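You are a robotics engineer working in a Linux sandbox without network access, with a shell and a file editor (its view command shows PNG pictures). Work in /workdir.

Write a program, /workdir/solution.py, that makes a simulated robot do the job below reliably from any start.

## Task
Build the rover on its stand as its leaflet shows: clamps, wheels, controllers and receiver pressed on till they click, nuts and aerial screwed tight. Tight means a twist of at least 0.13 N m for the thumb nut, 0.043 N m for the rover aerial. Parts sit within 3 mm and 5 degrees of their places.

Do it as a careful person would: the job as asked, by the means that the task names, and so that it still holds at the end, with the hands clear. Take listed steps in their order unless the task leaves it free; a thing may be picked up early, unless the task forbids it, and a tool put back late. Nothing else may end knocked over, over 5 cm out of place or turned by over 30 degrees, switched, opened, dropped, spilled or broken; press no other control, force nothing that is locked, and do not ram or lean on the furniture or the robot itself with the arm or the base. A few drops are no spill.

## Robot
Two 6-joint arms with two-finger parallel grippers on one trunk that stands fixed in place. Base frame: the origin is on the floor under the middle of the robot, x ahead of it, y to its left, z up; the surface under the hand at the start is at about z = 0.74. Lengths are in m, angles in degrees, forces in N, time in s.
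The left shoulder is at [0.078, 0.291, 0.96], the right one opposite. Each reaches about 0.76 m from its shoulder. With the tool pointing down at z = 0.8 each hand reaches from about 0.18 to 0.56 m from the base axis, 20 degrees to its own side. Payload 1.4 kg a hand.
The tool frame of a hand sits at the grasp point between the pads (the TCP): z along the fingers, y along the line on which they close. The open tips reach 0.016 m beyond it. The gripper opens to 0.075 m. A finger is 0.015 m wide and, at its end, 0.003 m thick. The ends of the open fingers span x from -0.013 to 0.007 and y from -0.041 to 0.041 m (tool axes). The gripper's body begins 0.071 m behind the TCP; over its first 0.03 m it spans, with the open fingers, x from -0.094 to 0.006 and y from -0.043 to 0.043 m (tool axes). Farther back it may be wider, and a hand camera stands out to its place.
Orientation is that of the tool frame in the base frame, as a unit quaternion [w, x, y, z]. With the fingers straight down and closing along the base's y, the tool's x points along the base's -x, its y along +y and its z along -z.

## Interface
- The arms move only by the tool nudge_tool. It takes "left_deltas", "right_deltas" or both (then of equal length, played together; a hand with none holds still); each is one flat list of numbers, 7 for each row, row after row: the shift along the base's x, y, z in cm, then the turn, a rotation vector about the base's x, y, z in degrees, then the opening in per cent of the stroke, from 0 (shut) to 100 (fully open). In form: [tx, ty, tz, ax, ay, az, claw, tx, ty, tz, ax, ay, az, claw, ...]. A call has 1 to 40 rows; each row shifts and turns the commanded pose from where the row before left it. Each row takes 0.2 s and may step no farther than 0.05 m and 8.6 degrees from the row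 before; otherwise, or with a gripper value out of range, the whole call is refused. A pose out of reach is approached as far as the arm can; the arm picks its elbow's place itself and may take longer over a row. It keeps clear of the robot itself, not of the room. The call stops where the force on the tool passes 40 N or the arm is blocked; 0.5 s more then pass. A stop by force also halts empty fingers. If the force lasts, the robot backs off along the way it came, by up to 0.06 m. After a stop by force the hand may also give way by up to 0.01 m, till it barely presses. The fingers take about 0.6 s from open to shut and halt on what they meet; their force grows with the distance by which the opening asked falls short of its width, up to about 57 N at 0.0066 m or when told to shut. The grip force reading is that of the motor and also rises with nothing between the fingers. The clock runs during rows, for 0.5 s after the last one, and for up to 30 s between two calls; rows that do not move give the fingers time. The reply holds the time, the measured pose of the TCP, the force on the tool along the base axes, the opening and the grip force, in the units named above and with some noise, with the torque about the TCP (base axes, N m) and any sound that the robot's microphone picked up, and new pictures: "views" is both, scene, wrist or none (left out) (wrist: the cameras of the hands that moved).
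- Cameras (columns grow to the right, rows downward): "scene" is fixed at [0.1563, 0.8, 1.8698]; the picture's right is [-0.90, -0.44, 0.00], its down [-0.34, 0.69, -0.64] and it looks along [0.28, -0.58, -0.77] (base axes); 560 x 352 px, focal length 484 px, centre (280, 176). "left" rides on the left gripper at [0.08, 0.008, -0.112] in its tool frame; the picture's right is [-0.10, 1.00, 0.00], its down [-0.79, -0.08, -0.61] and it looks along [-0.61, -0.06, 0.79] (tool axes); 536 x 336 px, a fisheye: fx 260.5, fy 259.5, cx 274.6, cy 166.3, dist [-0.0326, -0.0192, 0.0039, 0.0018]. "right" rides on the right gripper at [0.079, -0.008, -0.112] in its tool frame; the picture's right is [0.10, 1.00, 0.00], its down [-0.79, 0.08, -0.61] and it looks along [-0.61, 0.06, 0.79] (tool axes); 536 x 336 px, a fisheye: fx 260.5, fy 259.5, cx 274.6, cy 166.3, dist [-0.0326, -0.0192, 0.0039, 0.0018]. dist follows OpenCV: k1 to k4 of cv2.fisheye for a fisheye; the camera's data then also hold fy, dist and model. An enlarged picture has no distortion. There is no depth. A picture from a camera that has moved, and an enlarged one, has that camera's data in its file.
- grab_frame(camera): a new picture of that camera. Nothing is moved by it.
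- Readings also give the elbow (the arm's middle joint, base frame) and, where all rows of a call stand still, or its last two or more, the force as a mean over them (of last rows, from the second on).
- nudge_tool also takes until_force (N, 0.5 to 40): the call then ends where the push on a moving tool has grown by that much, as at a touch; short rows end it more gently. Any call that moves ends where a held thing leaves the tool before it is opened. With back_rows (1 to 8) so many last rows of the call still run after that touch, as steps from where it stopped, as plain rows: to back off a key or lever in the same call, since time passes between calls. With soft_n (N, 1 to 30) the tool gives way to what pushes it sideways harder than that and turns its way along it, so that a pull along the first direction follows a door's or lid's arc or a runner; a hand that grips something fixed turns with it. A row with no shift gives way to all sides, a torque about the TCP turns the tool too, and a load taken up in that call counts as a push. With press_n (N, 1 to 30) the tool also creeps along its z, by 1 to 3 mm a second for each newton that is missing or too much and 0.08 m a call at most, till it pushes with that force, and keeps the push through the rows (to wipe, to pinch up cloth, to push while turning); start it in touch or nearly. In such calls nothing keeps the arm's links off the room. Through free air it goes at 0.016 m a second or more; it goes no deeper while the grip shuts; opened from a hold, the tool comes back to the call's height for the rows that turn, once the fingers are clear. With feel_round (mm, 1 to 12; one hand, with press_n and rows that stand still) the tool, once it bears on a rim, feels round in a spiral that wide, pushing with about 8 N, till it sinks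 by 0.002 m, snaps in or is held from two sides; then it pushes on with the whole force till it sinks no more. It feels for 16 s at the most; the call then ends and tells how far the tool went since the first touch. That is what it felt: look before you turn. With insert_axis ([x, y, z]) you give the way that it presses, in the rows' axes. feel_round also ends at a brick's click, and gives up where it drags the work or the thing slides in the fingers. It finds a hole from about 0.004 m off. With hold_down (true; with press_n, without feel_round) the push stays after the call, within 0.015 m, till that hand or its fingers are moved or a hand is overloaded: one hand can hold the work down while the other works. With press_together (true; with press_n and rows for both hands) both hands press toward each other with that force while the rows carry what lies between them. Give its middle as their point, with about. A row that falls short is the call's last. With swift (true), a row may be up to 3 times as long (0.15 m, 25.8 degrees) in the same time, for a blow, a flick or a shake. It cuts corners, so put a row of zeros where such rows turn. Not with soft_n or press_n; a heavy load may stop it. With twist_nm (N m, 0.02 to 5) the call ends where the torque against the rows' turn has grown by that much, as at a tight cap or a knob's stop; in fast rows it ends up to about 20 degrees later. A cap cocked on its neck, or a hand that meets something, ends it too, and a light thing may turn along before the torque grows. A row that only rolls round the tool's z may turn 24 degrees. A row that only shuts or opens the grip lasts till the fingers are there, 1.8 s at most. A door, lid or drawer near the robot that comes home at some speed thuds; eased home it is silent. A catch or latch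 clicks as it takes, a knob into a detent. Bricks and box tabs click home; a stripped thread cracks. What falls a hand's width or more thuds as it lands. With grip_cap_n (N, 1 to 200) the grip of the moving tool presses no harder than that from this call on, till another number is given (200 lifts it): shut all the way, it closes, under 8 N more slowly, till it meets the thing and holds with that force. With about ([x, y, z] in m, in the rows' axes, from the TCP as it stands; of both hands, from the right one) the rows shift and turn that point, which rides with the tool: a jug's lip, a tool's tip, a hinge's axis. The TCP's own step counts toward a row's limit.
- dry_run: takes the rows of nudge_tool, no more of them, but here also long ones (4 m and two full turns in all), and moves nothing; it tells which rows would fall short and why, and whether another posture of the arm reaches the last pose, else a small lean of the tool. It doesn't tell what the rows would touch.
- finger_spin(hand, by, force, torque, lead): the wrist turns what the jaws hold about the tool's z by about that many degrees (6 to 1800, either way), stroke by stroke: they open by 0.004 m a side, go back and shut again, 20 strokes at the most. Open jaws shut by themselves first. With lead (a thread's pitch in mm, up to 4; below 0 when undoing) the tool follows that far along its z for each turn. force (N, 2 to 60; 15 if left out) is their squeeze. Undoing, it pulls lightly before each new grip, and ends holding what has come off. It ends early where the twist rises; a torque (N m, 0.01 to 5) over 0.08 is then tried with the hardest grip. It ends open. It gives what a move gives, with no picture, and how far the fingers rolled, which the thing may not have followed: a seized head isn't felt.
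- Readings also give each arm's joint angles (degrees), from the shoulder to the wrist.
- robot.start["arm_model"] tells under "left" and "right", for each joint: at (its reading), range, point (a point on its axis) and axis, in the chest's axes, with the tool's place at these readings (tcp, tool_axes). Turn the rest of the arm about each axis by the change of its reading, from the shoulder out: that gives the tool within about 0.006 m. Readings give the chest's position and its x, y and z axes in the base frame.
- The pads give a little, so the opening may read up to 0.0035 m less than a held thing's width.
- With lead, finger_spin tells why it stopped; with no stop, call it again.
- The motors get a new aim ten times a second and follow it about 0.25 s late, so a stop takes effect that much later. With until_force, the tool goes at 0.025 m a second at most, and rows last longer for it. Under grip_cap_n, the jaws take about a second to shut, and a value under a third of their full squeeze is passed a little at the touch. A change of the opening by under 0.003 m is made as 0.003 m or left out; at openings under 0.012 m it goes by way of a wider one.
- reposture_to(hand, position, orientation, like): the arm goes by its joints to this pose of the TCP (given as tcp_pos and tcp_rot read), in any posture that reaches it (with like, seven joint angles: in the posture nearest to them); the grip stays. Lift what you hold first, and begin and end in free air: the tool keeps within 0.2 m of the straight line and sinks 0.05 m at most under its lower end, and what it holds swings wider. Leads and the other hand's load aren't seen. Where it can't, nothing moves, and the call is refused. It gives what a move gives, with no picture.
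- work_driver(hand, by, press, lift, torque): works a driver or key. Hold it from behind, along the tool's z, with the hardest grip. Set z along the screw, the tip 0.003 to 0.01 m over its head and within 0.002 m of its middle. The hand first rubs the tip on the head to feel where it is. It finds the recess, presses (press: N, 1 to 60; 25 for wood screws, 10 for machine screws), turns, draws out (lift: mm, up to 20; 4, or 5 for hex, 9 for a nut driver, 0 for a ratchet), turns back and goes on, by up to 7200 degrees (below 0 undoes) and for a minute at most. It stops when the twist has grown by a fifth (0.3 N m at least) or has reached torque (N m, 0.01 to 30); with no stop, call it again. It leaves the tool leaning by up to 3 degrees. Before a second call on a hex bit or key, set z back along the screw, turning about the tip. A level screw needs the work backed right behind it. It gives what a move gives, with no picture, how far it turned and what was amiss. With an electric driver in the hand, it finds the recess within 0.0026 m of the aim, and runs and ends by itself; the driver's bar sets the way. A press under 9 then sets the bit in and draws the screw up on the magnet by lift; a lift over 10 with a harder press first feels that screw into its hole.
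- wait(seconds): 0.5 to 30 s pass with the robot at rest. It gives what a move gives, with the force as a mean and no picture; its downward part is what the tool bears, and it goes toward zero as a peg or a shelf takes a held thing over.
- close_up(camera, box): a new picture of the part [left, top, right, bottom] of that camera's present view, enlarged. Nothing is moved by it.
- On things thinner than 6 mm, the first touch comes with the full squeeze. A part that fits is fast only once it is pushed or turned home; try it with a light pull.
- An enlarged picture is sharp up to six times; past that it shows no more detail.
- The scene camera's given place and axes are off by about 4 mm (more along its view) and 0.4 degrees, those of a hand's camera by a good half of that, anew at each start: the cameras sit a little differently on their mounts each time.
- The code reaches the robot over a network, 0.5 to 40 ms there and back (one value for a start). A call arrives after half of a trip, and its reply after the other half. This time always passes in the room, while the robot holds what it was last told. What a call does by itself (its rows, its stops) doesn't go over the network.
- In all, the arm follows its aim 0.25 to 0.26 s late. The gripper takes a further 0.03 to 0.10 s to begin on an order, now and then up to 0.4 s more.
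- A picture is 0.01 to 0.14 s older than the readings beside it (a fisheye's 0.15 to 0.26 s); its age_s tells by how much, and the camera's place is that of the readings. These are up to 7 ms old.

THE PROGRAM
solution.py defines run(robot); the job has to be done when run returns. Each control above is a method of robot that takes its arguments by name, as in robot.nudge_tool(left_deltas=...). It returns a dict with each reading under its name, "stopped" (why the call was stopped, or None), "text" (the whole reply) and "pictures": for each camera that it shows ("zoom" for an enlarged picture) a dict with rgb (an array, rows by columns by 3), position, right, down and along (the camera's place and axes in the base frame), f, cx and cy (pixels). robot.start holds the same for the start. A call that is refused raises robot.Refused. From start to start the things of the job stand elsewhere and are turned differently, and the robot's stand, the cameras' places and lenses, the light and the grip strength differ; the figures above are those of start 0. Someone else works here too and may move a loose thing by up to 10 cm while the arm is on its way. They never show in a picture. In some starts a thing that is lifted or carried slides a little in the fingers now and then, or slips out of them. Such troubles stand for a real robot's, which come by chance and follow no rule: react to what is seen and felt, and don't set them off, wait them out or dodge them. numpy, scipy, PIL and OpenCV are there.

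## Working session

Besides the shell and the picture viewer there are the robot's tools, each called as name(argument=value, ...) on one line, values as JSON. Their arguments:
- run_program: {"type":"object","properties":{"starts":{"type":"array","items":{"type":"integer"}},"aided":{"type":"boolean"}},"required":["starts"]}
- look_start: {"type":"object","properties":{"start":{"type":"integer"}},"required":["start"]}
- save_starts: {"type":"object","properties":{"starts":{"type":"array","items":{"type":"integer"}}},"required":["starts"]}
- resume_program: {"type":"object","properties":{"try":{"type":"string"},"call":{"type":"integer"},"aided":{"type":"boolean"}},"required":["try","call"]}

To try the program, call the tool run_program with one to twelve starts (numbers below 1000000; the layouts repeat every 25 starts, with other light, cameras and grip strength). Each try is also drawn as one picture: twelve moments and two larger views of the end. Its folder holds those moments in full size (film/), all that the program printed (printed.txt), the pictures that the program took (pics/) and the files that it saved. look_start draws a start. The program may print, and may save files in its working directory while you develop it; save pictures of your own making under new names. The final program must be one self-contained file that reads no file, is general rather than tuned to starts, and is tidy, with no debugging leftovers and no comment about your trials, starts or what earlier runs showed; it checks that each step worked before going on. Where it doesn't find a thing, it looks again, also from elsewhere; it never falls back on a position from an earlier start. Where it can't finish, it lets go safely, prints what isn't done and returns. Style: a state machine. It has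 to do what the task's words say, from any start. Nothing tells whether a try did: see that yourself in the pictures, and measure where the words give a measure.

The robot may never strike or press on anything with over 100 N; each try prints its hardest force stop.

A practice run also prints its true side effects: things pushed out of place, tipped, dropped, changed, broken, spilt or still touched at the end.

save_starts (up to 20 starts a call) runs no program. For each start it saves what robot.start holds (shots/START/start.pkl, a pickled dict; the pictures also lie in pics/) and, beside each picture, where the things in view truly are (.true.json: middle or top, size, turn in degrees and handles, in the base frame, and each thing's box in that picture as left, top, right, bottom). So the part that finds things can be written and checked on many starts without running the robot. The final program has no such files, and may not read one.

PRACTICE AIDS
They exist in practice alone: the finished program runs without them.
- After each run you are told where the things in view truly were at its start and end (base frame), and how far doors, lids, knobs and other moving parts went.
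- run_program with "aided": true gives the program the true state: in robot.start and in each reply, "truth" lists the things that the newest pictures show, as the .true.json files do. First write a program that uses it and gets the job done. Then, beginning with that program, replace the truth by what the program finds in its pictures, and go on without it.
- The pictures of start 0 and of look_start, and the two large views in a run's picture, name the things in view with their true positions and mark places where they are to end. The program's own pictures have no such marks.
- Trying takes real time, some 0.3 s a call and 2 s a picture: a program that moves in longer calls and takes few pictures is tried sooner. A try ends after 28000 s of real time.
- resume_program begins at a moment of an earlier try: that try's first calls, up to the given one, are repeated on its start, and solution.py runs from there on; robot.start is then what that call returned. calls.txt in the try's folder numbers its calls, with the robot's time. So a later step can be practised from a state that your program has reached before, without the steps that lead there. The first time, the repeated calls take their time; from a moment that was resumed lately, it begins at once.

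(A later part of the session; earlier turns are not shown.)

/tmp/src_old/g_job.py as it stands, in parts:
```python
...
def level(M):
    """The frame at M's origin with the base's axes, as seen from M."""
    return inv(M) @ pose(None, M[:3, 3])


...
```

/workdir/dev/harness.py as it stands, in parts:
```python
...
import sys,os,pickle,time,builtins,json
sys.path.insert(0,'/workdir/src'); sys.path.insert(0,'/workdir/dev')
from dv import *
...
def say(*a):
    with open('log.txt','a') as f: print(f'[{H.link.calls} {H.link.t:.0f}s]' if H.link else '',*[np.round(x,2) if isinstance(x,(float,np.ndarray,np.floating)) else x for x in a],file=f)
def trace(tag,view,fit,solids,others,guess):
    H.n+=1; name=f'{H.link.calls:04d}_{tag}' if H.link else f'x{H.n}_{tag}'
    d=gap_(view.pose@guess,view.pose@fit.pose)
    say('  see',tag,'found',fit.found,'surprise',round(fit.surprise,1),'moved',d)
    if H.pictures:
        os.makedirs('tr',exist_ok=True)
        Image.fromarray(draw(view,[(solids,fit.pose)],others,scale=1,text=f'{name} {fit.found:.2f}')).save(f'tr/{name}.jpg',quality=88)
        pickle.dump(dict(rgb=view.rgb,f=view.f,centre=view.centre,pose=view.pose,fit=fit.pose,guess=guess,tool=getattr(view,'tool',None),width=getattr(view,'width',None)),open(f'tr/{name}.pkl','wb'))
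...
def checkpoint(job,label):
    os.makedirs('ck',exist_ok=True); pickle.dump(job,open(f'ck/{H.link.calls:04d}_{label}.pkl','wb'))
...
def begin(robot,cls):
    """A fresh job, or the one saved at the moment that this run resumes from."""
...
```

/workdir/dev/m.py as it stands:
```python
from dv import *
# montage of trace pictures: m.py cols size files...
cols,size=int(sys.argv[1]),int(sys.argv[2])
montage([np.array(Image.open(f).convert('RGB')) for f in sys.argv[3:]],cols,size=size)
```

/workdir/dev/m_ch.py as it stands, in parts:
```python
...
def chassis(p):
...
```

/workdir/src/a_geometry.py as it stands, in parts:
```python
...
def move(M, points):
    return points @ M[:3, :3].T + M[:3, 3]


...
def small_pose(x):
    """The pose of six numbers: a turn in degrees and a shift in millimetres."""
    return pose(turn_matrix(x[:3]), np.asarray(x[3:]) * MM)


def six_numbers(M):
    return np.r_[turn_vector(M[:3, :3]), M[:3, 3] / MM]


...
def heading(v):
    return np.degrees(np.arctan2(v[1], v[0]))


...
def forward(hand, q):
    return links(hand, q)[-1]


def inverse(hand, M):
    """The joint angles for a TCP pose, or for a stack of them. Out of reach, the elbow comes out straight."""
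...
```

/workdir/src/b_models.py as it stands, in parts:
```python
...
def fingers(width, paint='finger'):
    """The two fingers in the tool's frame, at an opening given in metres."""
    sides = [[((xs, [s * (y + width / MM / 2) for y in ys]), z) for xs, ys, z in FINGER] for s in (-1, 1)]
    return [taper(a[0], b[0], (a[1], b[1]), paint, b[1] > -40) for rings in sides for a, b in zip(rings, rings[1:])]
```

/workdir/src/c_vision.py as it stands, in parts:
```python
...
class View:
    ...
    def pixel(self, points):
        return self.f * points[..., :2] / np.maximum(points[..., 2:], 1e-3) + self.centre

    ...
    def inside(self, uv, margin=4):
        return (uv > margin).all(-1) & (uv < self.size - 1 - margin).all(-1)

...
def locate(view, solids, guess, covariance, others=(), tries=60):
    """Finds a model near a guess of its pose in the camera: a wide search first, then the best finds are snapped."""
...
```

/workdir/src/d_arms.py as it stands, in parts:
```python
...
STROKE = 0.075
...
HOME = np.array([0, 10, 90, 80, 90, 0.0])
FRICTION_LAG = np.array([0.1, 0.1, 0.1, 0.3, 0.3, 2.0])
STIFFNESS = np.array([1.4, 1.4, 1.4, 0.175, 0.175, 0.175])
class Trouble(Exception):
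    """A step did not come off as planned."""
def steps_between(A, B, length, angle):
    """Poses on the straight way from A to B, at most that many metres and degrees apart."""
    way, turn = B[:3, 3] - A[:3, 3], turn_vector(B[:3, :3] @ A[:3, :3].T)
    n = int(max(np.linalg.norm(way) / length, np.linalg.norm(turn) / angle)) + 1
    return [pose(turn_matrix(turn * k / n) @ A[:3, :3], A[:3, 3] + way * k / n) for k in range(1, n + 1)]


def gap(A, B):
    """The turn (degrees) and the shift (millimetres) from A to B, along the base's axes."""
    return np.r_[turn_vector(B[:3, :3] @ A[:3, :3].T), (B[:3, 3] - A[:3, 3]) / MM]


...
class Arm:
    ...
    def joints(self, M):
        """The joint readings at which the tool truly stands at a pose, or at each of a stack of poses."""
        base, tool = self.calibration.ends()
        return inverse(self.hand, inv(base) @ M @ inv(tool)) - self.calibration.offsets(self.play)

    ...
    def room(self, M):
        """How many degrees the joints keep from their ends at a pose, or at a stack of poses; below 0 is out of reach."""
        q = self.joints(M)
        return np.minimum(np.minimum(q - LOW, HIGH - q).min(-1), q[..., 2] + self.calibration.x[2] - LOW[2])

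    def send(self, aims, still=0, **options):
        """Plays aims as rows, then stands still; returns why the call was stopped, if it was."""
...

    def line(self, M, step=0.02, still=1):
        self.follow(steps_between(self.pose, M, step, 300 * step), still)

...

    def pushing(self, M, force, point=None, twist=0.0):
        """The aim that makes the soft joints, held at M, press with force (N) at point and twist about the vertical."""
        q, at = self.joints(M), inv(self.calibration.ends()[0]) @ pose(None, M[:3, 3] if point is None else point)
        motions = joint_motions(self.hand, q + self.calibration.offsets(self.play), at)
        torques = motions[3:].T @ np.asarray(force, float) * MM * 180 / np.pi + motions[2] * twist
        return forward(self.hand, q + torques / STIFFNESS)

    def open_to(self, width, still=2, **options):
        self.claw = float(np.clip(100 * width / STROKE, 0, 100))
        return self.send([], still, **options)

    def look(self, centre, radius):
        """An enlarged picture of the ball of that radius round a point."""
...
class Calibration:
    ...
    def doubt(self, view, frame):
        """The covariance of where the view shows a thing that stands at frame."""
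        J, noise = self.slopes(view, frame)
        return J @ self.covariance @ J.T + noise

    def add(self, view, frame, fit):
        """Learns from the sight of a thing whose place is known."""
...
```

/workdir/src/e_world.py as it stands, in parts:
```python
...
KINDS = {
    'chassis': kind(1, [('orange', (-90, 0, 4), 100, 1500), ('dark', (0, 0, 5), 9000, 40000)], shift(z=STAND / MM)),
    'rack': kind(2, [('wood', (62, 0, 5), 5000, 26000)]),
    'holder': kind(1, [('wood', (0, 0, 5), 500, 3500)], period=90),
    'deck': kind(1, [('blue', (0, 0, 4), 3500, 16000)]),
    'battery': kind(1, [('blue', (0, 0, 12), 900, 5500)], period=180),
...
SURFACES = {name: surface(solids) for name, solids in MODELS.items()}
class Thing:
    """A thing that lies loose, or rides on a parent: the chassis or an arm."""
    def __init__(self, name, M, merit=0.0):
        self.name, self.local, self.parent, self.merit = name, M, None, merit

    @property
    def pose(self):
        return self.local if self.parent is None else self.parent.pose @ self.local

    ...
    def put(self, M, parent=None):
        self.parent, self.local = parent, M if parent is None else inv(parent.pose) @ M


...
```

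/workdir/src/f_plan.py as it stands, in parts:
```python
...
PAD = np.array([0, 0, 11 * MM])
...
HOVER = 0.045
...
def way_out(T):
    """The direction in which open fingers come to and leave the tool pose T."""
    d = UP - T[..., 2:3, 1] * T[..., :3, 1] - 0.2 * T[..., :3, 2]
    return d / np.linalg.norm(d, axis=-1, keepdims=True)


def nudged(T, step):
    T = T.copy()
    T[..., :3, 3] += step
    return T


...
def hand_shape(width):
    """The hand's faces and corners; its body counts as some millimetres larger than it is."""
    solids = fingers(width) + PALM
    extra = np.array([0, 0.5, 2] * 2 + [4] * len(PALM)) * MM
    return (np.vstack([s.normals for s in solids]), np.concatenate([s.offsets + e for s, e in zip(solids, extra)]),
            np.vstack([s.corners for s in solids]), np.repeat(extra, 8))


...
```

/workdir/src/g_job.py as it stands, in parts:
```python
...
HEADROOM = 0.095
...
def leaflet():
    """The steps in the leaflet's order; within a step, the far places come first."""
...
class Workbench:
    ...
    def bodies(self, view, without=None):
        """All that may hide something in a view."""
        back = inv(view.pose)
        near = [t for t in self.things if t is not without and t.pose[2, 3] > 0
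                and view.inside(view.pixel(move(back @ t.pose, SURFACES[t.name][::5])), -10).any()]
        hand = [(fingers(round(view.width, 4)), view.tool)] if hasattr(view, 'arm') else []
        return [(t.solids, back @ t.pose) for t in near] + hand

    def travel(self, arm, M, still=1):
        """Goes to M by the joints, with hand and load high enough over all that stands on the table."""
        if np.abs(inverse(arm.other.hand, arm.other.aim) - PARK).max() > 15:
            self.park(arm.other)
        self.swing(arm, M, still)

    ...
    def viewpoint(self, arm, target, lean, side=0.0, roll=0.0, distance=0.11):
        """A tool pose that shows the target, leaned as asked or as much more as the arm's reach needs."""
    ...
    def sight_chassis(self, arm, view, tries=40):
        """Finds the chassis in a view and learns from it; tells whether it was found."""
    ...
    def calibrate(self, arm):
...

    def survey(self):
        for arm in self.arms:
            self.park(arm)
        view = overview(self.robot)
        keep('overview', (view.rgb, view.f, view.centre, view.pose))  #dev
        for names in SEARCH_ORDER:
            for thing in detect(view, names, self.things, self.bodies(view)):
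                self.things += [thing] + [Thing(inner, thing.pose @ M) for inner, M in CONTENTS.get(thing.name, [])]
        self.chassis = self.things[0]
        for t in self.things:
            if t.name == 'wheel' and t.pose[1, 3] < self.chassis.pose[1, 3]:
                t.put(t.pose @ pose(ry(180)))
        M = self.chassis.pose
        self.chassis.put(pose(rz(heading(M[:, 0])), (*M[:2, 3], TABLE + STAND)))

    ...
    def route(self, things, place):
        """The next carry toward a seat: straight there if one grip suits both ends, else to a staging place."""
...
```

```bash
cd /workdir && python - <<'E'
p='src/d_arms.py'; s=open(p).read()
s=s.replace("FRICTION_LAG = np.array([0.1, 0.1, 0.1, 0.3, 0.3, 2.0])","LAG = np.array([0.08, 0.25, 0.35, 0.3, 0.2, 0.1])")
a=s.index("    def line(self"); b=s.index("    def pushing(")
s=s[:a]+'''    def led(self, start, poses):
        """Aims for a way through poses, with each joint led by as much as its friction holds it back."""
        q = self.joints(np.array([start, *poses]))
        ways = np.diff(q, axis=0)
        return [forward(self.hand, a) for a in q[1:] + LAG * np.tanh(ways * len(ways) / 0.08)]

    def line(self, M, step=0.012, still=1, **options):
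        stopped = self.send(self.led(self.pose, steps_between(self.pose, M, step, 400 * step)), still, **options)
        if stopped:
            raise Trouble(f'the {self.hand} arm {stopped}')

    def settle(self, M, slack=(0.6, 0.6, 0.6, 0.5, 0.5, 0.8), point=np.eye(4), tries=6):
        """Works against the joints' friction until a frame on the tool rests within slack of where M puts it."""
        for i in range(tries):
            if (np.abs(gap(self.pose @ point, M @ point)) < slack).all():
                break
            goal = self.joints(M)
            miss, lead = goal - self.joints(self.pose), inverse(self.hand, self.aim) - inverse(self.hand, self.read)
            sign = np.sign(miss)
            lead = np.where(np.abs(miss) > 0.1 * LAG + 0.015, sign * np.clip(sign * lead, 0.8 * LAG, 4 * LAG),
                            np.clip(lead, -0.4 * LAG, 0.4 * LAG) - miss)
            if self.send([forward(self.hand, goal + lead)], 1):
                break
            say('     settle', gap(self.pose @ point, M @ point), miss, lead)  #dev
        return gap(self.pose @ point, M @ point)

'''+s[b:]
open(p,'w').write(s)

p='src/e_world.py'; s=open(p).read()
s=s.replace("""        self.name, self.local, self.parent, self.merit = name, M, None, merit
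""","""        self.name, self.local, self.parent, self.merit = name, M, None, merit
        self.home, self.spread = None, 8.0
""")
open(p,'w').write(s)

p='src/g_job.py'; s=open(p).read()
s=s.replace("""                self.things += [thing] + [Thing(inner, thing.pose @ M) for inner, M in CONTENTS.get(thing.name, [])]
""","""                self.add(thing)
""")
s=s.replace("""    def survey(self):""","""    def add(self, thing):
        self.things.append(thing)
        for name, M in CONTENTS.get(thing.name, []):
            self.things.append(Thing(name, thing.pose @ M))
            self.things[-1].home = thing

    def survey(self):""")
open(p,'w').write(s)
E
cat > src/h_skills.py <<'E'
from g_job import *  #dev


# ---------------------------------------------------------------- handling parts

SQUEEZE = {'motor': 25, 'aerial': 20, 'nut': 25}


class Handler(Workbench):
    """Takes parts, lays them down and fits them."""

    def sight(self, thing, view, guess, covariance, tries=30):
        """A thing's pose as a view shows it near a guess, and the merit of the find."""
        others, guess = self.bodies(view, thing), inv(view.pose) @ guess
        fit = locate(view, thing.solids, guess, covariance, others, tries)
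        trace(thing.name, view, fit, thing.solids, others, guess)  #dev
        return view.pose @ fit.pose, fit.found

    def resting(self, thing):
        """How a loose thing should lie, going by where it was last seen, and how far it may differ from that."""
        M, rest, far = thing.pose, KINDS[thing.name].rest, thing.spread
        racks = [t for t in self.things if t.name == 'rack' and t is not thing]
        under = [move(inv(t.pose) @ M, SURFACES[thing.name])[:, :2] / MM - (53, 0) for t in racks]
        if thing.home or any((np.abs(p) < (86, 48)).all(1).any() for p in under):
            return M, doubt([2, 2, far / 2 + 1, far, far, 2.5], level(M))
        M = pose(rz(heading((M @ inv(rest))[:, 0])), (*M[:2, 3], TABLE + rest[2, 3])) @ pose(rest[:3, :3])
        return M, doubt([0.4, 0.4, far / 2 + 1, far, far, 0.7], level(M))

    def refresh(self, thing, view):
        """Takes a loose thing's pose from a view; tells whether it was found there."""
        guess, covariance = self.resting(thing)
        M, found = self.sight(thing, view, guess, covariance + view.arm.calibration.doubt(view, guess))
        if found < 0.45:
            return False
        for t in self.things:
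            if t.home is thing and t.spread > 4:
                t.put(M @ inv(thing.pose) @ t.pose)
        thing.put(M)
        thing.spread = 2.0
        return True

    def inspect(self, arm, thing, tool):
        """Looks at a part and its neighbours from the side that the hand will come from."""
        M = nudged(tool, -0.09 * tool[:3, 2])
        M[2, 3] += max(0, TABLE + HEADROOM - move(M, hand_shape(STROKE)[2])[:, 2].min())
        if arm.room(M) < 2:
            M = self.viewpoint(arm, thing.pose[:3, 3], 25)
        self.travel(arm, M, 2)
        view = arm.look(thing.pose[:3, 3], 0.11)
        near = [t for t in self.things if t.parent is None and t is not self.chassis and t is not thing and t.spread > 4
                and view.inside(view.pixel(move(inv(view.pose), t.pose[:3, 3])), 30)]
        for t in near:
            self.refresh(t, view)
        return self.refresh(thing, view)

    def take(self, carry):
        arm, hold, thing = carry.arm, carry.take, carry.take.station.thing
        tool_in_part, likeness = inv(thing.pose) @ hold.tool, inv(thing.pose) @ hold.part
        way = way_out(hold.tool)
        arm.claw = 100 * hold.opening / STROKE
        above = nudged(hold.tool, HOVER * way)
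        if np.abs(gap(arm.pose, above)[:3]).max() > 25 or np.abs(gap(arm.pose, above)[3:5]).max() > 90:
            self.travel(arm, above)
        else:
            arm.line(nudged(above, UP * 0.01), 0.025, 0)
        arm.line(nudged(hold.tool, 0.7 * HOVER * way), still=2)
        if not self.refresh(thing, arm.look(thing.pose[:3, 3], self.size(thing) + 0.02)):
            raise Trouble(f'the {thing.name} is not where it was')
        tool = thing.pose @ tool_in_part
        arm.line(nudged(tool, 0.6 * HOVER * way), still=0)
        arm.line(tool, 0.008)
        arm.settle(tool, (1.5, 1.5, 1.5, 0.8, 0.8, 0.8))
        arm.open_to(0, 6, grip_cap_n=SQUEEZE.get(thing.name, 200))
        say('   grip', arm.width / MM, 'for', carry.grip.width / MM, gap(tool, arm.pose))  #dev
        if not -4.5 * MM < arm.width - carry.grip.width < 2.5 * MM:
            arm.open_to(hold.opening)
            arm.line(nudged(tool, HOVER * way))
            raise Trouble(f'the fingers missed the {thing.name}')
        miss = six_numbers(inv(tool) @ arm.pose) * (0, 1, 0, 1, 0, 1)
        thing.put(arm.pose @ inv(tool @ small_pose(miss)) @ thing.pose @ likeness, arm)
        arm.load, arm.held, thing.home = thing, arm.width, None
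        arm.line(nudged(arm.pose, UP * 0.015), 0.005, 0)
        arm.line(nudged(arm.pose, UP * 0.03), still=2)
        self.feel_load(arm, arm.look(thing.pose[:3, 3], self.size(thing) + 0.01))

    @staticmethod
    def size(thing):
        return np.linalg.norm(SURFACES[thing.name], axis=1).max()

    def feel_load(self, arm, view):
        """Takes from a view how the part sits in the fingers."""
        thing = arm.load
        at = inv(thing.local) @ pose(None, PAD)
        M, found = self.sight(thing, view, thing.pose, doubt([0.7, 3, 0.7, 1, 0.5, 1], at), 15)
        if found < 0.45:
            M, found = self.sight(thing, view, thing.pose, doubt([2, 10, 2, 4, 1, 4], at), 50)
        if found > 0.35:
            thing.put(M, arm)
        return found > 0.35

    def let_go(self, arm, opening, parent=None):
        thing, arm.load = arm.load, None
        thing.put(thing.pose, parent)
        arm.send([arm.read], 1)
        arm.open_to(opening, 3)
        arm.line(nudged(arm.pose, 0.012 * way_out(arm.pose)), 0.004, 0)
        arm.line(nudged(arm.pose, (HOVER - 0.012) * way_out(arm.pose)), still=2)

    def lay_down(self, carry):
        arm, thing = carry.arm, carry.arm.load
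        self.travel(arm, nudged(carry.leave.part @ inv(thing.local), UP * 0.04), 2)
        self.feel_load(arm, arm.look(thing.pose[:3, 3], self.size(thing) + 0.01))
        tool = carry.leave.part @ inv(thing.local)
        arm.line(nudged(tool, -UP * MM), 0.008)
        arm.settle(nudged(tool, -UP * MM), (3, 3, 3, 3, 3, 1.5), tries=2)
        self.let_go(arm, carry.leave.opening)
        thing.spread = 3.0

    def sight_seat(self, arm, place, view):
        """Where a view shows the frame that the seats are given in."""
        fit = self.sight_chassis(arm, view, 15)
        return self.chassis.pose if fit is None else view.pose @ fit.pose

    def line_up(self, carry, place):
        """Brings the part to just before its seat; returns its pose there when home, and the way out."""
        arm, thing = carry.arm, carry.arm.load
        in_chassis = inv(self.chassis.pose) @ carry.leave.part
        way = self.chassis.pose[:3, :3] @ place.way_in
        goal = carry.leave.part
        self.travel(arm, nudged(goal @ inv(thing.local), (place.depth + 0.012) * way + 0.025 * UP), 2)
        for distance, radius in ((0.007, 0.11), (0.002, 0.02 + self.size(thing))):
            view = arm.look(goal[:3, 3] + place.depth * way, radius)
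            self.feel_load(arm, view)
            goal = self.sight_seat(arm, place, view) @ in_chassis
            tool = nudged(goal @ inv(thing.local), (place.depth + distance) * way)
            arm.line(tool, 0.006, 2)
        arm.settle(tool, (0.5, 0.5, 0.5, 0.3, 0.3, 0.8), thing.local)
        return goal, way
E
cat > solution.py <<'E'
import sys; sys.path.insert(0,'/workdir/dev')
from harness import *
from h_skills import *
def run(robot):
    w=begin(robot,Handler)
    w.survey()
    for a in w.arms: say('calibrated',w.calibrate(a),a.calibration.x)
    checkpoint(w,'calibrated')
    w.seats=leaflet()
    for p in w.seats[:4]:
      try:
        for k in range(4):
            loose=[t for t in w.things if t.name==p.name and t.parent is None]
            c=w.route(loose,p); t=c.take.station.thing
            say('ROUTE',p.name,c.arm.hand,c.grip.width*1000,c.staged,t.pose[:3,3]*1000)
            say('inspect',w.inspect(c.arm,t,c.take.tool))
            c=w.route([t],p)
            w.take(c)
            if not c.staged: break
            w.lay_down(c)
        goal,way=w.line_up(c,p); a=c.arm
        say('lined',gap(goal,t.pose))
        a.line(goal@inv(t.local),0.003,2); say('down',gap(goal,t.pose))
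        a.send([a.pushing(goal@inv(t.local),-3*way)],3); say('push',gap(goal,t.pose))
        w.let_go(a,c.leave.opening,w.chassis)
        M,f=w.sight(t,a.look(goal[:3,3],0.05),goal,doubt([3,3,3,2,2,2])); say('RESULT',gap(goal,M),f); t.put(M,w.chassis)
        checkpoint(w,p.name)
      except Trouble as e: say('TROUBLE',e); return
E
```

```text
(no output)
```

run_program(starts=[3,5,8,9])

```text
start 3: the program ran to its end; ended at 288 s after 176 calls; force stops 0; side effects: none; picture: runs/013_start3/film.png
truly, at the start (base frame, m): gear motor middle [0.349, 0.1, 0.75], turned 85.0 degrees; gear motor middle [0.387, -0.129, 0.75], turned 82.0 degrees; gear motor middle [0.531, 0.198, 0.75], turned 92.0 degrees; gear motor middle [0.47, -0.152, 0.75], turned 60.0 degrees; rover battery middle [0.444, -0.048, 0.749], turned -179.0 degrees; rover deck middle [0.492, -0.45, 0.747], turned -154.0 degrees; rover wheel middle [0.617, 0.195, 0.772], turned 136.0 degrees; rover wheel middle [0.483, -0.232, 0.772], turned 104.0 degrees; rover wheel middle [0.597, 0.243, 0.772], turned 136.0 degrees; rover wheel middle [0.48, -0.284, 0.772], turned 104.0 degrees; motor clamp middle [0.442, 0.224, 0.748], turned -145.0 degrees; thumb nut middle [0.412, 0.044, 0.746], turned 41.0 degrees; motor clamp middle [0.579, -0.237, 0.753], turned 98.0 degrees; thumb nut middle [0.671, -0.315, 0.746], turned 86.0 degrees; motor controller middle [0.644, -0.144, 0.748], turned 145.0 degrees; motor controller middle [0.48, 0.115, 0.748], turned -38.0 degrees
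truly, at the end (base frame, m): gear motor middle [0.488, 0.061, 0.783], turned 126.0 degrees; gear motor middle [0.611, -0.01, 0.783], turned 54.0 degrees; gear motor middle [0.612, 0.06, 0.783], turned 126.0 degrees; gear motor middle [0.487, -0.009, 0.783], turned 55.0 degrees; rover battery middle [0.444, -0.048, 0.749], turned -179.0 degrees; rover deck middle [0.492, -0.45, 0.747], turned -154.0 degrees; rover wheel middle [0.617, 0.195, 0.772], turned 136.0 degrees; rover wheel middle [0.483, -0.232, 0.772], turned 104.0 degrees; rover wheel middle [0.597, 0.243, 0.772], turned 136.0 degrees; rover wheel middle [0.48, -0.284, 0.772], turned 104.0 degrees; motor clamp middle [0.442, 0.224, 0.748], turned -145.0 degrees; thumb nut middle [0.412, 0.044, 0.746], turned 41.0 degrees; motor clamp middle [0.579, -0.237, 0.753], turned 98.0 degrees; thumb nut middle [0.671, -0.315, 0.746], turned 86.0 degrees; motor controller middle [0.644, -0.144, 0.748], turned 145.0 degrees; motor controller middle [0.48, 0.115, 0.748], turned -38.0 degrees

start 5: the program ran to its end; ended at 271 s after 169 calls; force stops 0; side effects: none; picture: runs/013_start5/film.png
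truly, at the start (base frame, m): gear motor middle [0.455, -0.025, 0.75], turned 87.0 degrees; gear motor middle [0.35, -0.228, 0.75], turned 117.0 degrees; gear motor middle [0.523, 0.0, 0.75], turned 75.0 degrees; gear motor middle [0.568, -0.366, 0.75], turned 120.0 degrees; rover battery middle [0.393, -0.072, 0.749], turned -159.0 degrees; rover deck middle [0.432, -0.662, 0.747], turned -30.0 degrees; rover wheel middle [0.478, 0.083, 0.772], turned 111.0 degrees; rover wheel middle [0.542, -0.442, 0.772], turned 97.0 degrees; rover wheel middle [0.48, 0.135, 0.772], turned 111.0 degrees; rover wheel middle [0.534, -0.494, 0.772], turned 97.0 degrees; motor clamp middle [0.67, 0.104, 0.748], turned -85.0 degrees; thumb nut middle [0.579, -0.052, 0.746], turned 51.0 degrees; motor clamp middle [0.659, -0.315, 0.748], turned -163.0 degrees; thumb nut middle [0.455, -0.334, 0.746], turned 85.0 degrees; motor controller middle [0.448, -0.499, 0.748], turned -179.0 degrees; motor controller middle [0.589, -0.268, 0.748], turned -103.0 degrees
truly, at the end (base frame, m): gear motor middle [0.612, -0.14, 0.793], turned -158.0 degrees; gear motor middle [0.612, -0.211, 0.783], turned 69.0 degrees; gear motor middle [0.488, -0.21, 0.783], turned -111.0 degrees; gear motor middle [0.489, -0.14, 0.794], turned 90.0 degrees; rover battery middle [0.393, -0.072, 0.749], turned -159.0 degrees; rover deck middle [0.432, -0.662, 0.747], turned -30.0 degrees; rover wheel middle [0.478, 0.083, 0.772], turned 111.0 degrees; rover wheel middle [0.542, -0.442, 0.772], turned 97.0 degrees; rover wheel middle [0.48, 0.135, 0.772], turned 111.0 degrees; rover wheel middle [0.534, -0.494, 0.772], turned 97.0 degrees; motor clamp middle [0.67, 0.104, 0.748], turned -85.0 degrees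; thumb nut middle [0.579, -0.052, 0.746], turned 51.0 degrees; motor clamp middle [0.659, -0.315, 0.748], turned -163.0 degrees; thumb nut middle [0.455, -0.334, 0.746], turned 85.0 degrees; motor controller middle [0.448, -0.499, 0.748], turned -179.0 degrees; motor controller middle [0.589, -0.268, 0.748], turned -103.0 degrees

start 8: the program ran to its end; ended at 276 s after 177 calls; force stops 0; side effects: none; picture: runs/013_start8/film.png
truly, at the start (base frame, m): gear motor middle [0.518, 0.025, 0.75], turned 62.0 degrees; gear motor middle [0.523, -0.301, 0.75], turned 94.0 degrees; gear motor middle [0.67, 0.026, 0.75], turned 120.0 degrees; gear motor middle [0.575, -0.267, 0.75], turned 111.0 degrees; rover battery middle [0.687, -0.279, 0.749], turned 83.0 degrees; rover deck middle [0.452, -0.57, 0.747], turned 51.0 degrees; rover wheel middle [0.561, 0.156, 0.772], turned 115.0 degrees; rover wheel middle [0.548, -0.389, 0.772], turned 108.0 degrees; rover wheel middle [0.559, 0.208, 0.772], turned 115.0 degrees; rover wheel middle [0.549, -0.441, 0.772], turned 108.0 degrees; motor clamp middle [0.41, -0.12, 0.748], turned 1.0 degrees; thumb nut middle [0.351, 0.201, 0.746], turned -54.0 degrees; motor clamp middle [0.426, -0.299, 0.748], turned 177.0 degrees; thumb nut middle [0.42, -0.393, 0.746], turned -179.0 degrees; motor controller middle [0.485, -0.214, 0.748], turned 143.0 degrees; motor controller middle [0.735, -0.099, 0.748], turned -59.0 degrees
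truly, at the end (base frame, m): gear motor middle [0.537, -0.16, 0.783], turned 180.0 degrees; gear motor middle [0.662, -0.159, 0.783], turned 44.0 degrees; gear motor middle [0.661, -0.089, 0.794], turned -90.0 degrees; gear motor middle [0.537, -0.09, 0.783], turned 0.0 degrees; rover battery middle [0.687, -0.279, 0.749], turned 83.0 degrees; rover deck middle [0.452, -0.57, 0.747], turned 51.0 degrees; rover wheel middle [0.561, 0.156, 0.772], turned 115.0 degrees; rover wheel middle [0.548, -0.389, 0.772], turned 106.0 degrees; rover wheel middle [0.559, 0.208, 0.772], turned 115.0 degrees; rover wheel middle [0.549, -0.441, 0.772], turned 107.0 degrees; motor clamp middle [0.41, -0.12, 0.748], turned 1.0 degrees; thumb nut middle [0.351, 0.201, 0.746], turned -54.0 degrees; motor clamp middle [0.426, -0.299, 0.748], turned 177.0 degrees; thumb nut middle [0.42, -0.393, 0.746], turned -179.0 degrees; motor controller middle [0.485, -0.214, 0.748], turned 143.0 degrees; motor controller middle [0.735, -0.099, 0.748], turned -59.0 degrees

start 9: the program ran to its end; ended at 343 s after 205 calls; force stops 0; side effects: none; picture: runs/013_start9/film.png
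truly, at the start (base frame, m): gear motor middle [0.512, 0.066, 0.75], turned 104.0 degrees; gear motor middle [0.641, -0.304, 0.75], turned 53.0 degrees; gear motor middle [0.611, 0.0, 0.75], turned 63.0 degrees; gear motor middle [0.548, -0.253, 0.75], turned 113.0 degrees; rover battery middle [0.742, -0.037, 0.749], turned -6.0 degrees; rover deck middle [0.49, -0.519, 0.747], turned -88.0 degrees; rover wheel middle [0.519, 0.139, 0.772], turned 111.0 degrees; rover wheel middle [0.531, -0.374, 0.772], turned 104.0 degrees; rover wheel middle [0.521, 0.191, 0.772], turned 111.0 degrees; rover wheel middle [0.529, -0.426, 0.772], turned 104.0 degrees; motor clamp middle [0.432, 0.205, 0.748], turned -91.0 degrees; thumb nut middle [0.493, 0.271, 0.746], turned -95.0 degrees; motor clamp middle [0.441, -0.309, 0.748], turned 61.0 degrees; thumb nut middle [0.572, -0.604, 0.746], turned -49.0 degrees; motor controller middle [0.734, 0.074, 0.748], turned -112.0 degrees; motor controller middle [0.463, -0.114, 0.748], turned 112.0 degrees
truly, at the end (base frame, m): gear motor middle [0.663, -0.091, 0.788], turned -10.0 degrees; gear motor middle [0.538, -0.09, 0.783], turned 0.0 degrees; gear motor middle [0.428, 0.055, 0.75], turned 178.0 degrees; gear motor middle [0.661, -0.161, 0.783], turned 177.0 degrees; rover battery middle [0.742, -0.037, 0.749], turned -6.0 degrees; rover deck middle [0.49, -0.519, 0.747], turned -88.0 degrees; rover wheel middle [0.519, 0.139, 0.772], turned 111.0 degrees; rover wheel middle [0.529, -0.374, 0.772], turned 105.0 degrees; rover wheel middle [0.521, 0.191, 0.772], turned 111.0 degrees; rover wheel middle [0.529, -0.426, 0.773], turned 72.0 degrees; motor clamp middle [0.432, 0.205, 0.748], turned -91.0 degrees; thumb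 nut middle [0.493, 0.271, 0.746], turned -95.0 degrees; motor clamp middle [0.441, -0.309, 0.748], turned 61.0 degrees; thumb nut middle [0.572, -0.604, 0.746], turned -49.0 degrees; motor controller middle [0.734, 0.074, 0.748], turned -112.0 degrees; motor controller middle [0.463, -0.114, 0.748], turned 112.0 degrees
```

```bash
cd /workdir; sed -n '17,75p' runs/013_start5/log.txt | cut -c1-190
```

```text
[45 96s]   see chassis found 0.72 surprise 1.3 moved [0.03 0.06 0.03 0.21 0.28 0.66]
[45 96s] calibrated 7 [-0.08  0.08 -0.03 -2.06  0.19 -2.07 -0.88 11.92  0.96  0.21 -0.24 -0.02  0.16  0.29 -1.51]
[45 96s] ROUTE motor right 5.0 False [463.56 -13.46 749.9 ]
[47 101s]   see rack found 0.73 surprise 2.1 moved [ 0.07 -0.37 -0.86  0.99  1.94  0.86]
[47 101s]   see wheel found 0.64 surprise 2.6 moved [ 2.92 -0.76  1.26 -0.   -1.28  0.94]
[47 101s]   see wheel found 0.72 surprise 1.6 moved [ 2.16 -0.22  0.81 -0.54 -2.59  1.41]
[47 101s]   see battery found 1.0 surprise 10.7 moved [ 0.02  0.02 -0.18  0.44 -0.66  2.6 ]
[47 101s]   see holder found 0.6 surprise 6.0 moved [0.58 0.2  2.79 1.94 4.35 0.84]
[47 101s]   see aerial found 1.0 surprise 1.6 moved [-0.37 -0.04 -2.43  2.26  2.76  2.74]
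[47 101s]   see motor found 0.87 surprise 2.7 moved [0.56 0.1  0.34 0.49 0.31 0.59]
[47 101s]   see receiver found 0.72 surprise 22.9 moved [ 0.63 -0.86  0.21 -0.23  1.88  3.15]
[47 101s]   see motor found 0.89 surprise 1.5 moved [ 0.24  0.27 -0.23  0.59 -0.17  0.56]
[47 101s] inspect True
[50 107s]   see motor found 0.82 surprise 4.0 moved [ 0.19 -0.33  0.32 -1.07  0.82  1.14]
[53 111s]      settle [ 0.35 -0.2   0.    0.84  1.65  0.39] [-0.29 -0.01  0.28  0.13  0.12 -0.33] [-0.15  0.11  0.28  0.24  0.16 -0.4 ]
[54 112s]      settle [-0.34  0.1  -0.17 -1.62 -1.86 -1.89] [ 0.04  0.03 -0.09 -0.31 -0.1   0.08] [ 0.06  0.07 -0.28 -0.24 -0.16  0.08]
[55 113s]      settle [-0.13  0.    0.02  0.24  0.25  1.11] [ 0.04  0.    0.46 -0.15  0.24  0.13] [ 0.06  0.08  0.28 -0.38  0.16  0.21]
[56 114s]      settle [ 0.21  0.14  0.13 -0.46  1.05 -0.36] [ 0.03 -0.   -0.3   0.39  0.1  -0.02] [ 0.11  0.08 -0.28  0.24  0.26  0.06]
[57 114s]      settle [ 0.14 -0.24 -0.06  0.49 -0.14 -0.62] [ 0.04  0.04 -0.04 -0.04 -0.27  0.01] [ 0.06  0.2  -0.1   0.16 -0.16  0.03]
[58 117s]    grip 3.8 for 5.0 [ 0.04  0.25  0.01 -0.08  1.05  0.75]
[61 120s]   see motor found 0.85 surprise 1.1 moved [-0.08 -0.45  0.18 -0.16  0.45  0.33]
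[63 123s]   see motor found 0.85 surprise 0.6 moved [ 0.09 -0.46  0.02  0.18  0.19 -0.31]
[63 123s]   see chassis found 0.85 surprise 3.2 moved [ 0.05 -0.04  0.17  0.04  0.75  0.85]
[65 126s]   see motor found 0.87 surprise 0.4 moved [-0.24 -0.21 -0.15 -0.13 -0.21  0.6 ]
[65 126s]   see chassis found 0.85 surprise 2.0 moved [ 0.16 -0.01  0.04 -0.41  0.45  0.27]
[67 129s]      settle [-0.15  0.94  0.14 -2.68 -0.46 -7.2 ] [-0.02  0.76 -0.04  0.19  0.16  0.06] [-0.01  1.   -0.1   0.24  0.16  0.14]
[68 130s]      settle [-0.11  0.96  0.09 -2.66 -0.66 -6.93] [-0.02  0.78 -0.18  0.34 -0.25 -0.07] [-0.01  1.   -0.28  0.58 -0.16 -0.08]
[69 131s]      settle [-0.2   0.53 -0.02 -2.52 -1.45 -7.19] [-0.05  0.77 -0.24  0.41 -0.28 -0.03] [-0.16  1.   -0.54  0.99 -0.43 -0.11]
[70 132s]      settle [-0.29  1.12  0.04 -4.22 -1.67 -5.88] [-0.05  0.12  1.25 -0.8  -0.02 -0.02] [-0.08  1.    0.68 -0.24 -0.06 -0.02]
[71 133s]      settle [-0.18  1.21 -0.11 -4.25 -1.36 -5.56] [-0.05  0.34  0.33  0.48 -0.16 -0.03] [-0.15  1.    1.    0.25 -0.22 -0.08]
[72 134s]      settle [ 0.12  0.7   0.07 -3.35 -0.57 -6.85] [-0.05  0.5  -0.1   0.8  -0.23  0.15] [-0.19  1.   -0.28  1.04 -0.45  0.08]
[72 134s] lined [-0.12 -0.7  -0.07  3.35  0.57 15.85]
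[73 136s] down [ 0.44 -1.94 -0.03  5.83  1.79 14.76]
[74 137s] push [ 0.51 -1.87 -0.01  5.96  2.15 13.08]
[79 142s]   see motor found 0.36 surprise 7.5 moved [ 2.39 -1.47 -2.87  1.7  -2.9   3.14]
[79 142s] RESULT [ 2.39 -1.47 -2.87  1.7  -2.9   3.14] 0.36
[79 142s] ROUTE motor right 5.0 False [ 358.16 -215.81  749.81]
[81 150s]   see motor found 0.67 surprise 2.3 moved [-0.22 -0.05 -0.52 -2.47 -1.56 -1.17]
[81 150s]   see nut found 0.0 surprise 0.0 moved [0. 0. 0. 0. 0. 0.]
[81 150s]   see controller found 0.66 surprise 0.3 moved [ 0.03  0.08 -1.3  -3.2   0.31 -0.02]
[81 150s]   see motor found 0.79 surprise 2.2 moved [ 0.31  0.1   0.04 -1.12 -1.9  -0.95]
[81 150s] inspect True
[84 153s]   see motor found 0.87 surprise 1.5 moved [ 0.45  0.08 -0.29 -0.04 -0.51 -0.36]
[87 157s]      settle [-0.01  0.15 -0.01 -0.08 -0.16  0.78] [ 0.01  0.16 -0.32  0.01 -0.08 -0.31] [-0.04  0.41 -0.28 -0.13 -0.2  -0.21]
[88 160s]    grip 3.8 for 5.0 [-0.04  0.    0.17  0.38  1.   -0.37]
[91 162s]   see motor found 0.85 surprise 0.5 moved [ 0.19  0.04  0.02 -0.41  0.18 -0.05]
[93 168s]   see motor found 0.88 surprise 0.2 moved [-0.35  0.21  0.06 -0.   -0.07 -0.12]
[93 168s]   see chassis found 0.84 surprise 3.7 moved [-0.02  0.11  0.01  0.92 -1.12  0.52]
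[95 171s]   see motor found 0.89 surprise 0.2 moved [-0.11  0.14 -0.12  0.02  0.08  0.24]
[95 171s]   see chassis found 0.85 surprise 1.9 moved [-0.08  0.08  0.1  -0.32 -0.63 -0.04]
[97 173s]      settle [ 0.03 -0.12 -0.36  0.15  0.17 -0.5 ] [-0.18  0.17 -1.08  0.93 -0.35 -0.2 ] [-0.26  0.45 -1.4   0.66 -0.55 -0.3 ]
[97 173s] lined [-0.03  0.12  0.36 -0.15 -0.17  9.5 ]
[98 175s] down [-0.17  0.13 -0.01 -0.59 -0.83  0.44]
[99 176s] push [-0.4   0.69 -0.11 -1.11 -1.54 -0.46]
[104 181s]   see motor found 0.87 surprise 0.6 moved [ 0.73  0.35 -0.83 -0.99 -0.48  0.81]
[104 181s] RESULT [ 0.73  0.35 -0.83 -0.99 -0.48  0.81] 0.87
[104 181s] ROUTE motor right 5.0 False [ 574.5  -355.57  748.73]
[106 186s]   see rack found 0.64 surprise 0.9 moved [ 0.04 -0.13  0.04 -0.74 -5.62 -0.37]
[106 186s]   see wheel found 0.67 surprise 1.8 moved [-1.89  0.77  0.34 -0.1   4.55  1.82]
```

```bash
cd /workdir && grep -h -E "ROUTE|grip|lined|down|push|RESULT|TROUBLE|!" runs/013_start[89]/log.txt | cut -c1-150
```

```text
[45 96s] ROUTE motor right 5.0 False [668.81  38.78 749.85]
[59 116s]    grip 3.9 for 5.0 [ 0.14 -0.29 -0.   -0.45  0.4   0.16]
[73 132s] lined [ 0.34 -1.67 -0.05  3.73  1.32 15.37]
[74 134s] down [ 0.6  -2.04 -0.34  5.86  3.88 15.62]
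[75 136s] push [ 0.9  -2.05 -0.09  5.7   4.76 13.88]
[80 141s] RESULT [ 2.05  0.52 -0.49  2.26 -1.31  4.68] 0.32
[80 141s] ROUTE motor right 5.0 False [ 522.27 -283.3   749.78]
[88 159s]    grip 3.8 for 5.0 [-0.08 -0.41 -0.2   1.04 -0.42  0.67]
[102 176s] lined [-0.2   0.56  0.1  -1.87 -0.22  6.09]
[103 178s] down [-0.04 -0.11 -0.1  -1.4  -0.01  0.64]
[104 179s] push [-0.22  0.08  0.06 -1.54 -0.28 -0.25]
[109 184s] RESULT [ 0.02  0.8  -2.95 -2.03 -0.11  1.12] 0.86
[109 184s] ROUTE motor right 5.0 False [ 571.7  -254.38  748.81]
[121 200s]    grip 3.9 for 5.0 [ 0.12  0.22  0.   -0.21 -0.34  0.61]
[135 221s] lined [ 0.16 -0.2  -0.33  0.35  0.15  9.85]
[136 222s] down [ 0.37 -0.85 -0.76  1.49  0.08  7.53]
[137 224s] push [-0.35  0.28 -0.17 -1.09 -1.   -0.72]
[142 228s] RESULT [ 0.58  1.21  1.55 -2.12 -2.32  0.61] 0.8
[142 228s] ROUTE motor right 5.0 False [518.48  40.4  750.65]
[156 249s]    grip 3.8 for 5.0 [-0.19  0.18 -0.02 -0.47 -0.34  0.69]
[170 268s] lined [-0.16  0.6   0.08 -1.43 -0.28  9.26]
[171 270s] down [-0.01 -0.08 -0.05 -0.69 -0.36  0.38]
[172 272s] push [ 0.03 -0.15  0.08 -1.51  0.03 -0.28]
[177 276s] RESULT [-0.41 -1.63 -0.99 -0.72  0.39  0.08] 0.87
[48 94s] ROUTE motor right 5.0 False [512.99  65.13 749.95]
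[57 112s]    grip 3.8 for 5.0 [-0.27 -0.3   0.25  0.55 -0.04  0.12]
[71 128s] lined [-0.1   0.2  -0.12 -0.31 -0.3   8.26]
[72 130s] down [-0.1  -0.38  0.19  1.31  0.23  6.28]
[73 131s] push [-0.09 -0.23  0.26  1.12  0.35  4.27]
[78 136s] RESULT [ 2.    3.96  1.57  0.26 -1.09  5.85] 0.81
[78 136s] ROUTE motor right 5.0 False [ 547.63 -255.27  749.86]
[92 158s]    grip 3.8 for 5.0 [ 0.4   0.02 -0.25 -0.23  0.77 -1.66]
[106 175s] lined [-0.23  0.28  0.26 -0.03 -0.1   4.61]
[107 177s] down [ 0.05 -0.13 -0.02  0.64  0.29  1.53]
[108 178s] push [-0.03 -0.04 -0.    0.25  0.08  0.41]
[113 183s] RESULT [-0.26  0.93 -1.75  0.03  0.04  1.88] 0.83
[113 183s] ROUTE motor right 5.0 True [ 638.83 -308.38  749.27]
[123 208s]    grip 5.9 for 5.0 [ 0.05 -0.43 -0.24 -0.18 -0.67  0.67]
[135 227s] ROUTE motor right 5.0 False [481.31  53.91 751.4 ]
[147 247s]    grip 3.8 for 5.0 [ 0.11 -0.42 -0.01  0.82 -0.33  0.08]
[160 262s] lined [-0.05  0.24  0.02 -0.17 -0.05  9.55]
[161 264s] down [-0.19  0.59 -0.13  0.04  0.23  0.78]
[162 265s] push [ 0.04  0.33 -0.01 -0.39  0.21 -0.21]
[167 270s] RESULT [-0.24 -0.41  0.05  0.36  0.45  0.76] 0.86
[167 270s] ROUTE motor left 5.0 True [611.33  -2.01 749.9 ]
[179 300s]    grip 3.8 for 5.0 [-0.3  -0.19 -0.17  1.48 -1.35  2.39]
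[191 318s] ROUTE motor right 5.0 False [440.86  53.73 752.4 ]
[203 339s]    grip 3.8 for 5.0 [-0.05 -0.   -0.02 -0.4  -0.74  0.2 ]
[205 343s]    ! nudge_tool sound: None stopped: stopped in row 5 (right hand): the held thing left the tool; the commanded pose is now the measured on
[205 343s] TROUBLE the right arm stopped in row 5 (right hand): the held thing left the tool; the commanded pose is now the measured one
```

```bash
cd /workdir && ls runs/013_start5/tr | sed -n '17,60p' | tr '\n' ' '; cd dev; R=../runs/013_start5/tr; python m.py 3 480 $R/0061_motor.jpg $R/0063_motor.jpg $R/0065_motor.jpg $R/0079_motor.jpg $R/0095_motor.jpg $R/0104_motor.jpg
```

```text
0031_fingers.jpg 0031_fingers.pkl 0033_chassis.jpg 0033_chassis.pkl 0035_chassis.jpg 0035_chassis.pkl 0037_chassis.jpg 0037_chassis.pkl 0039_chassis.jpg 0039_chassis.pkl 0041_chassis.jpg 0041_chassis.pkl 0043_chassis.jpg 0043_chassis.pkl 0045_chassis.jpg 0045_chassis.pkl 0047_aerial.jpg 0047_aerial.pkl 0047_battery.jpg 0047_battery.pkl 0047_holder.jpg 0047_holder.pkl 0047_motor.jpg 0047_motor.pkl 0047_rack.jpg 0047_rack.pkl 0047_receiver.jpg 0047_receiver.pkl 0047_wheel.jpg 0047_wheel.pkl 0050_motor.jpg 0050_motor.pkl 0061_motor.jpg 0061_motor.pkl 0063_chassis.jpg 0063_chassis.pkl 0063_motor.jpg 0063_motor.pkl 0065_chassis.jpg 0065_chassis.pkl 0065_motor.jpg 0065_motor.pkl 0079_motor.jpg 0079_motor.pkl 
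```

View /tmp/a.png

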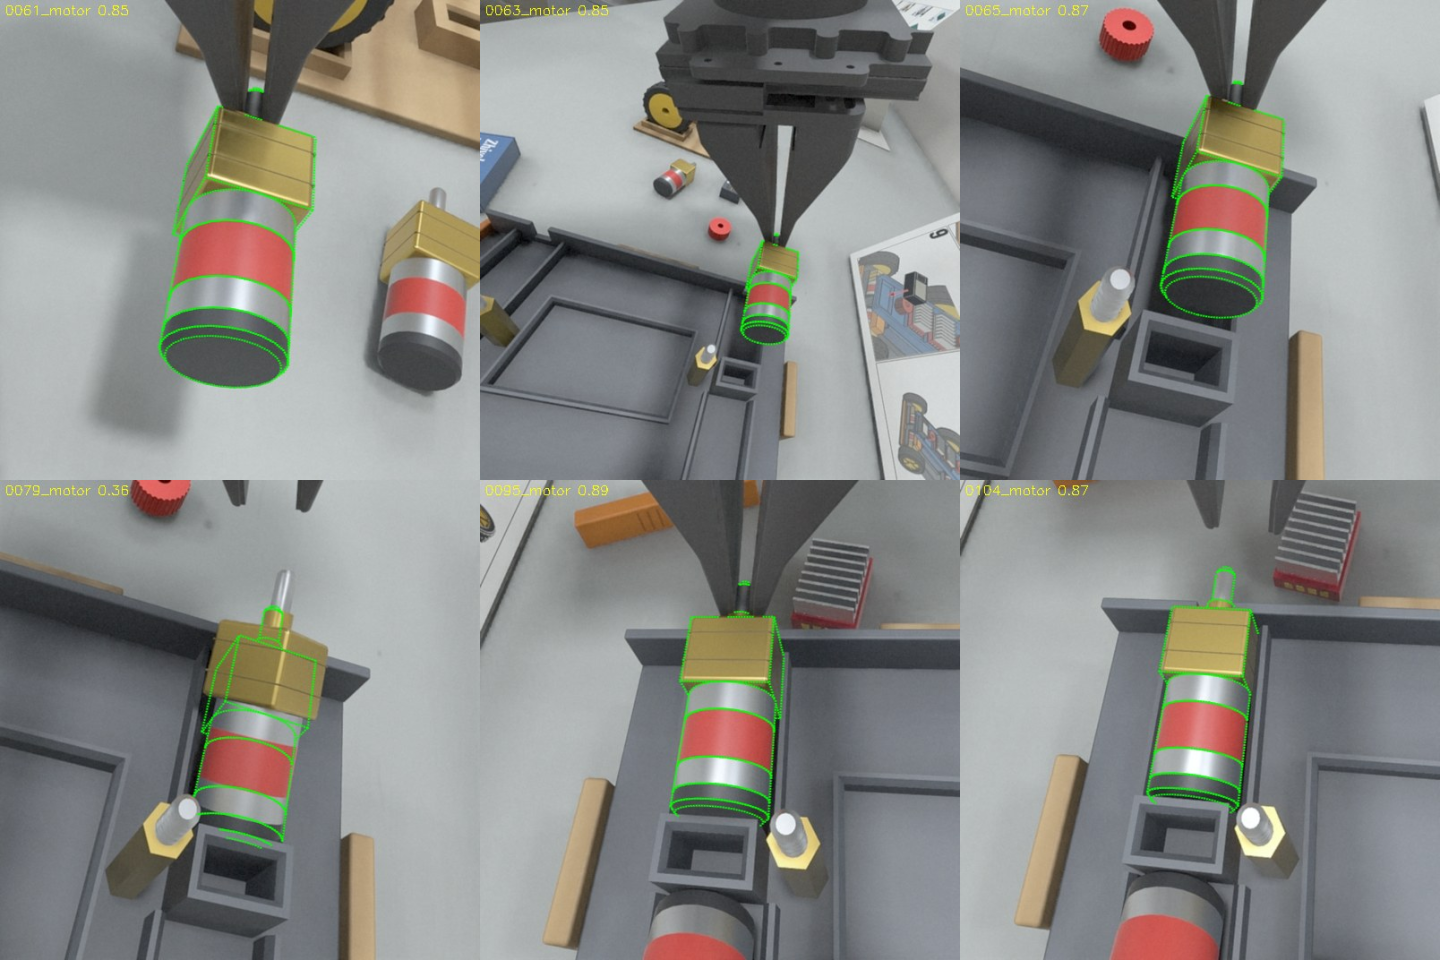

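```bash
cd /workdir && cat > dev/st.py <<'E'
import re,glob,sys,numpy as np
import matplotlib; matplotlib.use('Agg'); import matplotlib.pyplot as plt
fig,ax=plt.subplots(2,3,figsize=(14,8))
for f in glob.glob(f'/workdir/runs/{sys.argv[1]}_*/log.txt'):
    rows=[]
    for l in open(f):
        if 'settle' in l:
            n=int(l[1:].split()[0]); a=[np.array(x.split(),float) for x in re.findall(r'\[([^\]s]*)\]',l)]; rows.append((n,*a))
    D=[(r[2]+r[3],r[2]-s[2]) for r,s in zip(rows,rows[1:]) if s[0]==r[0]+1 and np.abs(r[1][3:]).max()<2.5]
    D=np.array(D)
    for j in range(6): ax.flat[j].plot(D[:,0,j],D[:,1,j],'.')
for j in range(6): ax.flat[j].grid(); ax.flat[j].set_title(f'J{j+1} moved vs aim-read'); ax.flat[j].set_xlim(-1.3,1.3); ax.flat[j].set_ylim(-.8,.8)
plt.tight_layout(); plt.savefig('/tmp/a.png',dpi=80)
E
python dev/st.py 013
```

```text
Traceback (most recent call last):
  File "/workdir/dev/st.py", line 2, in <module>
    import matplotlib; matplotlib.use('Agg'); import matplotlib.pyplot as plt
    ^^^^^^^^^^^^^^^^^
ModuleNotFoundError: No module named 'matplotlib'
```

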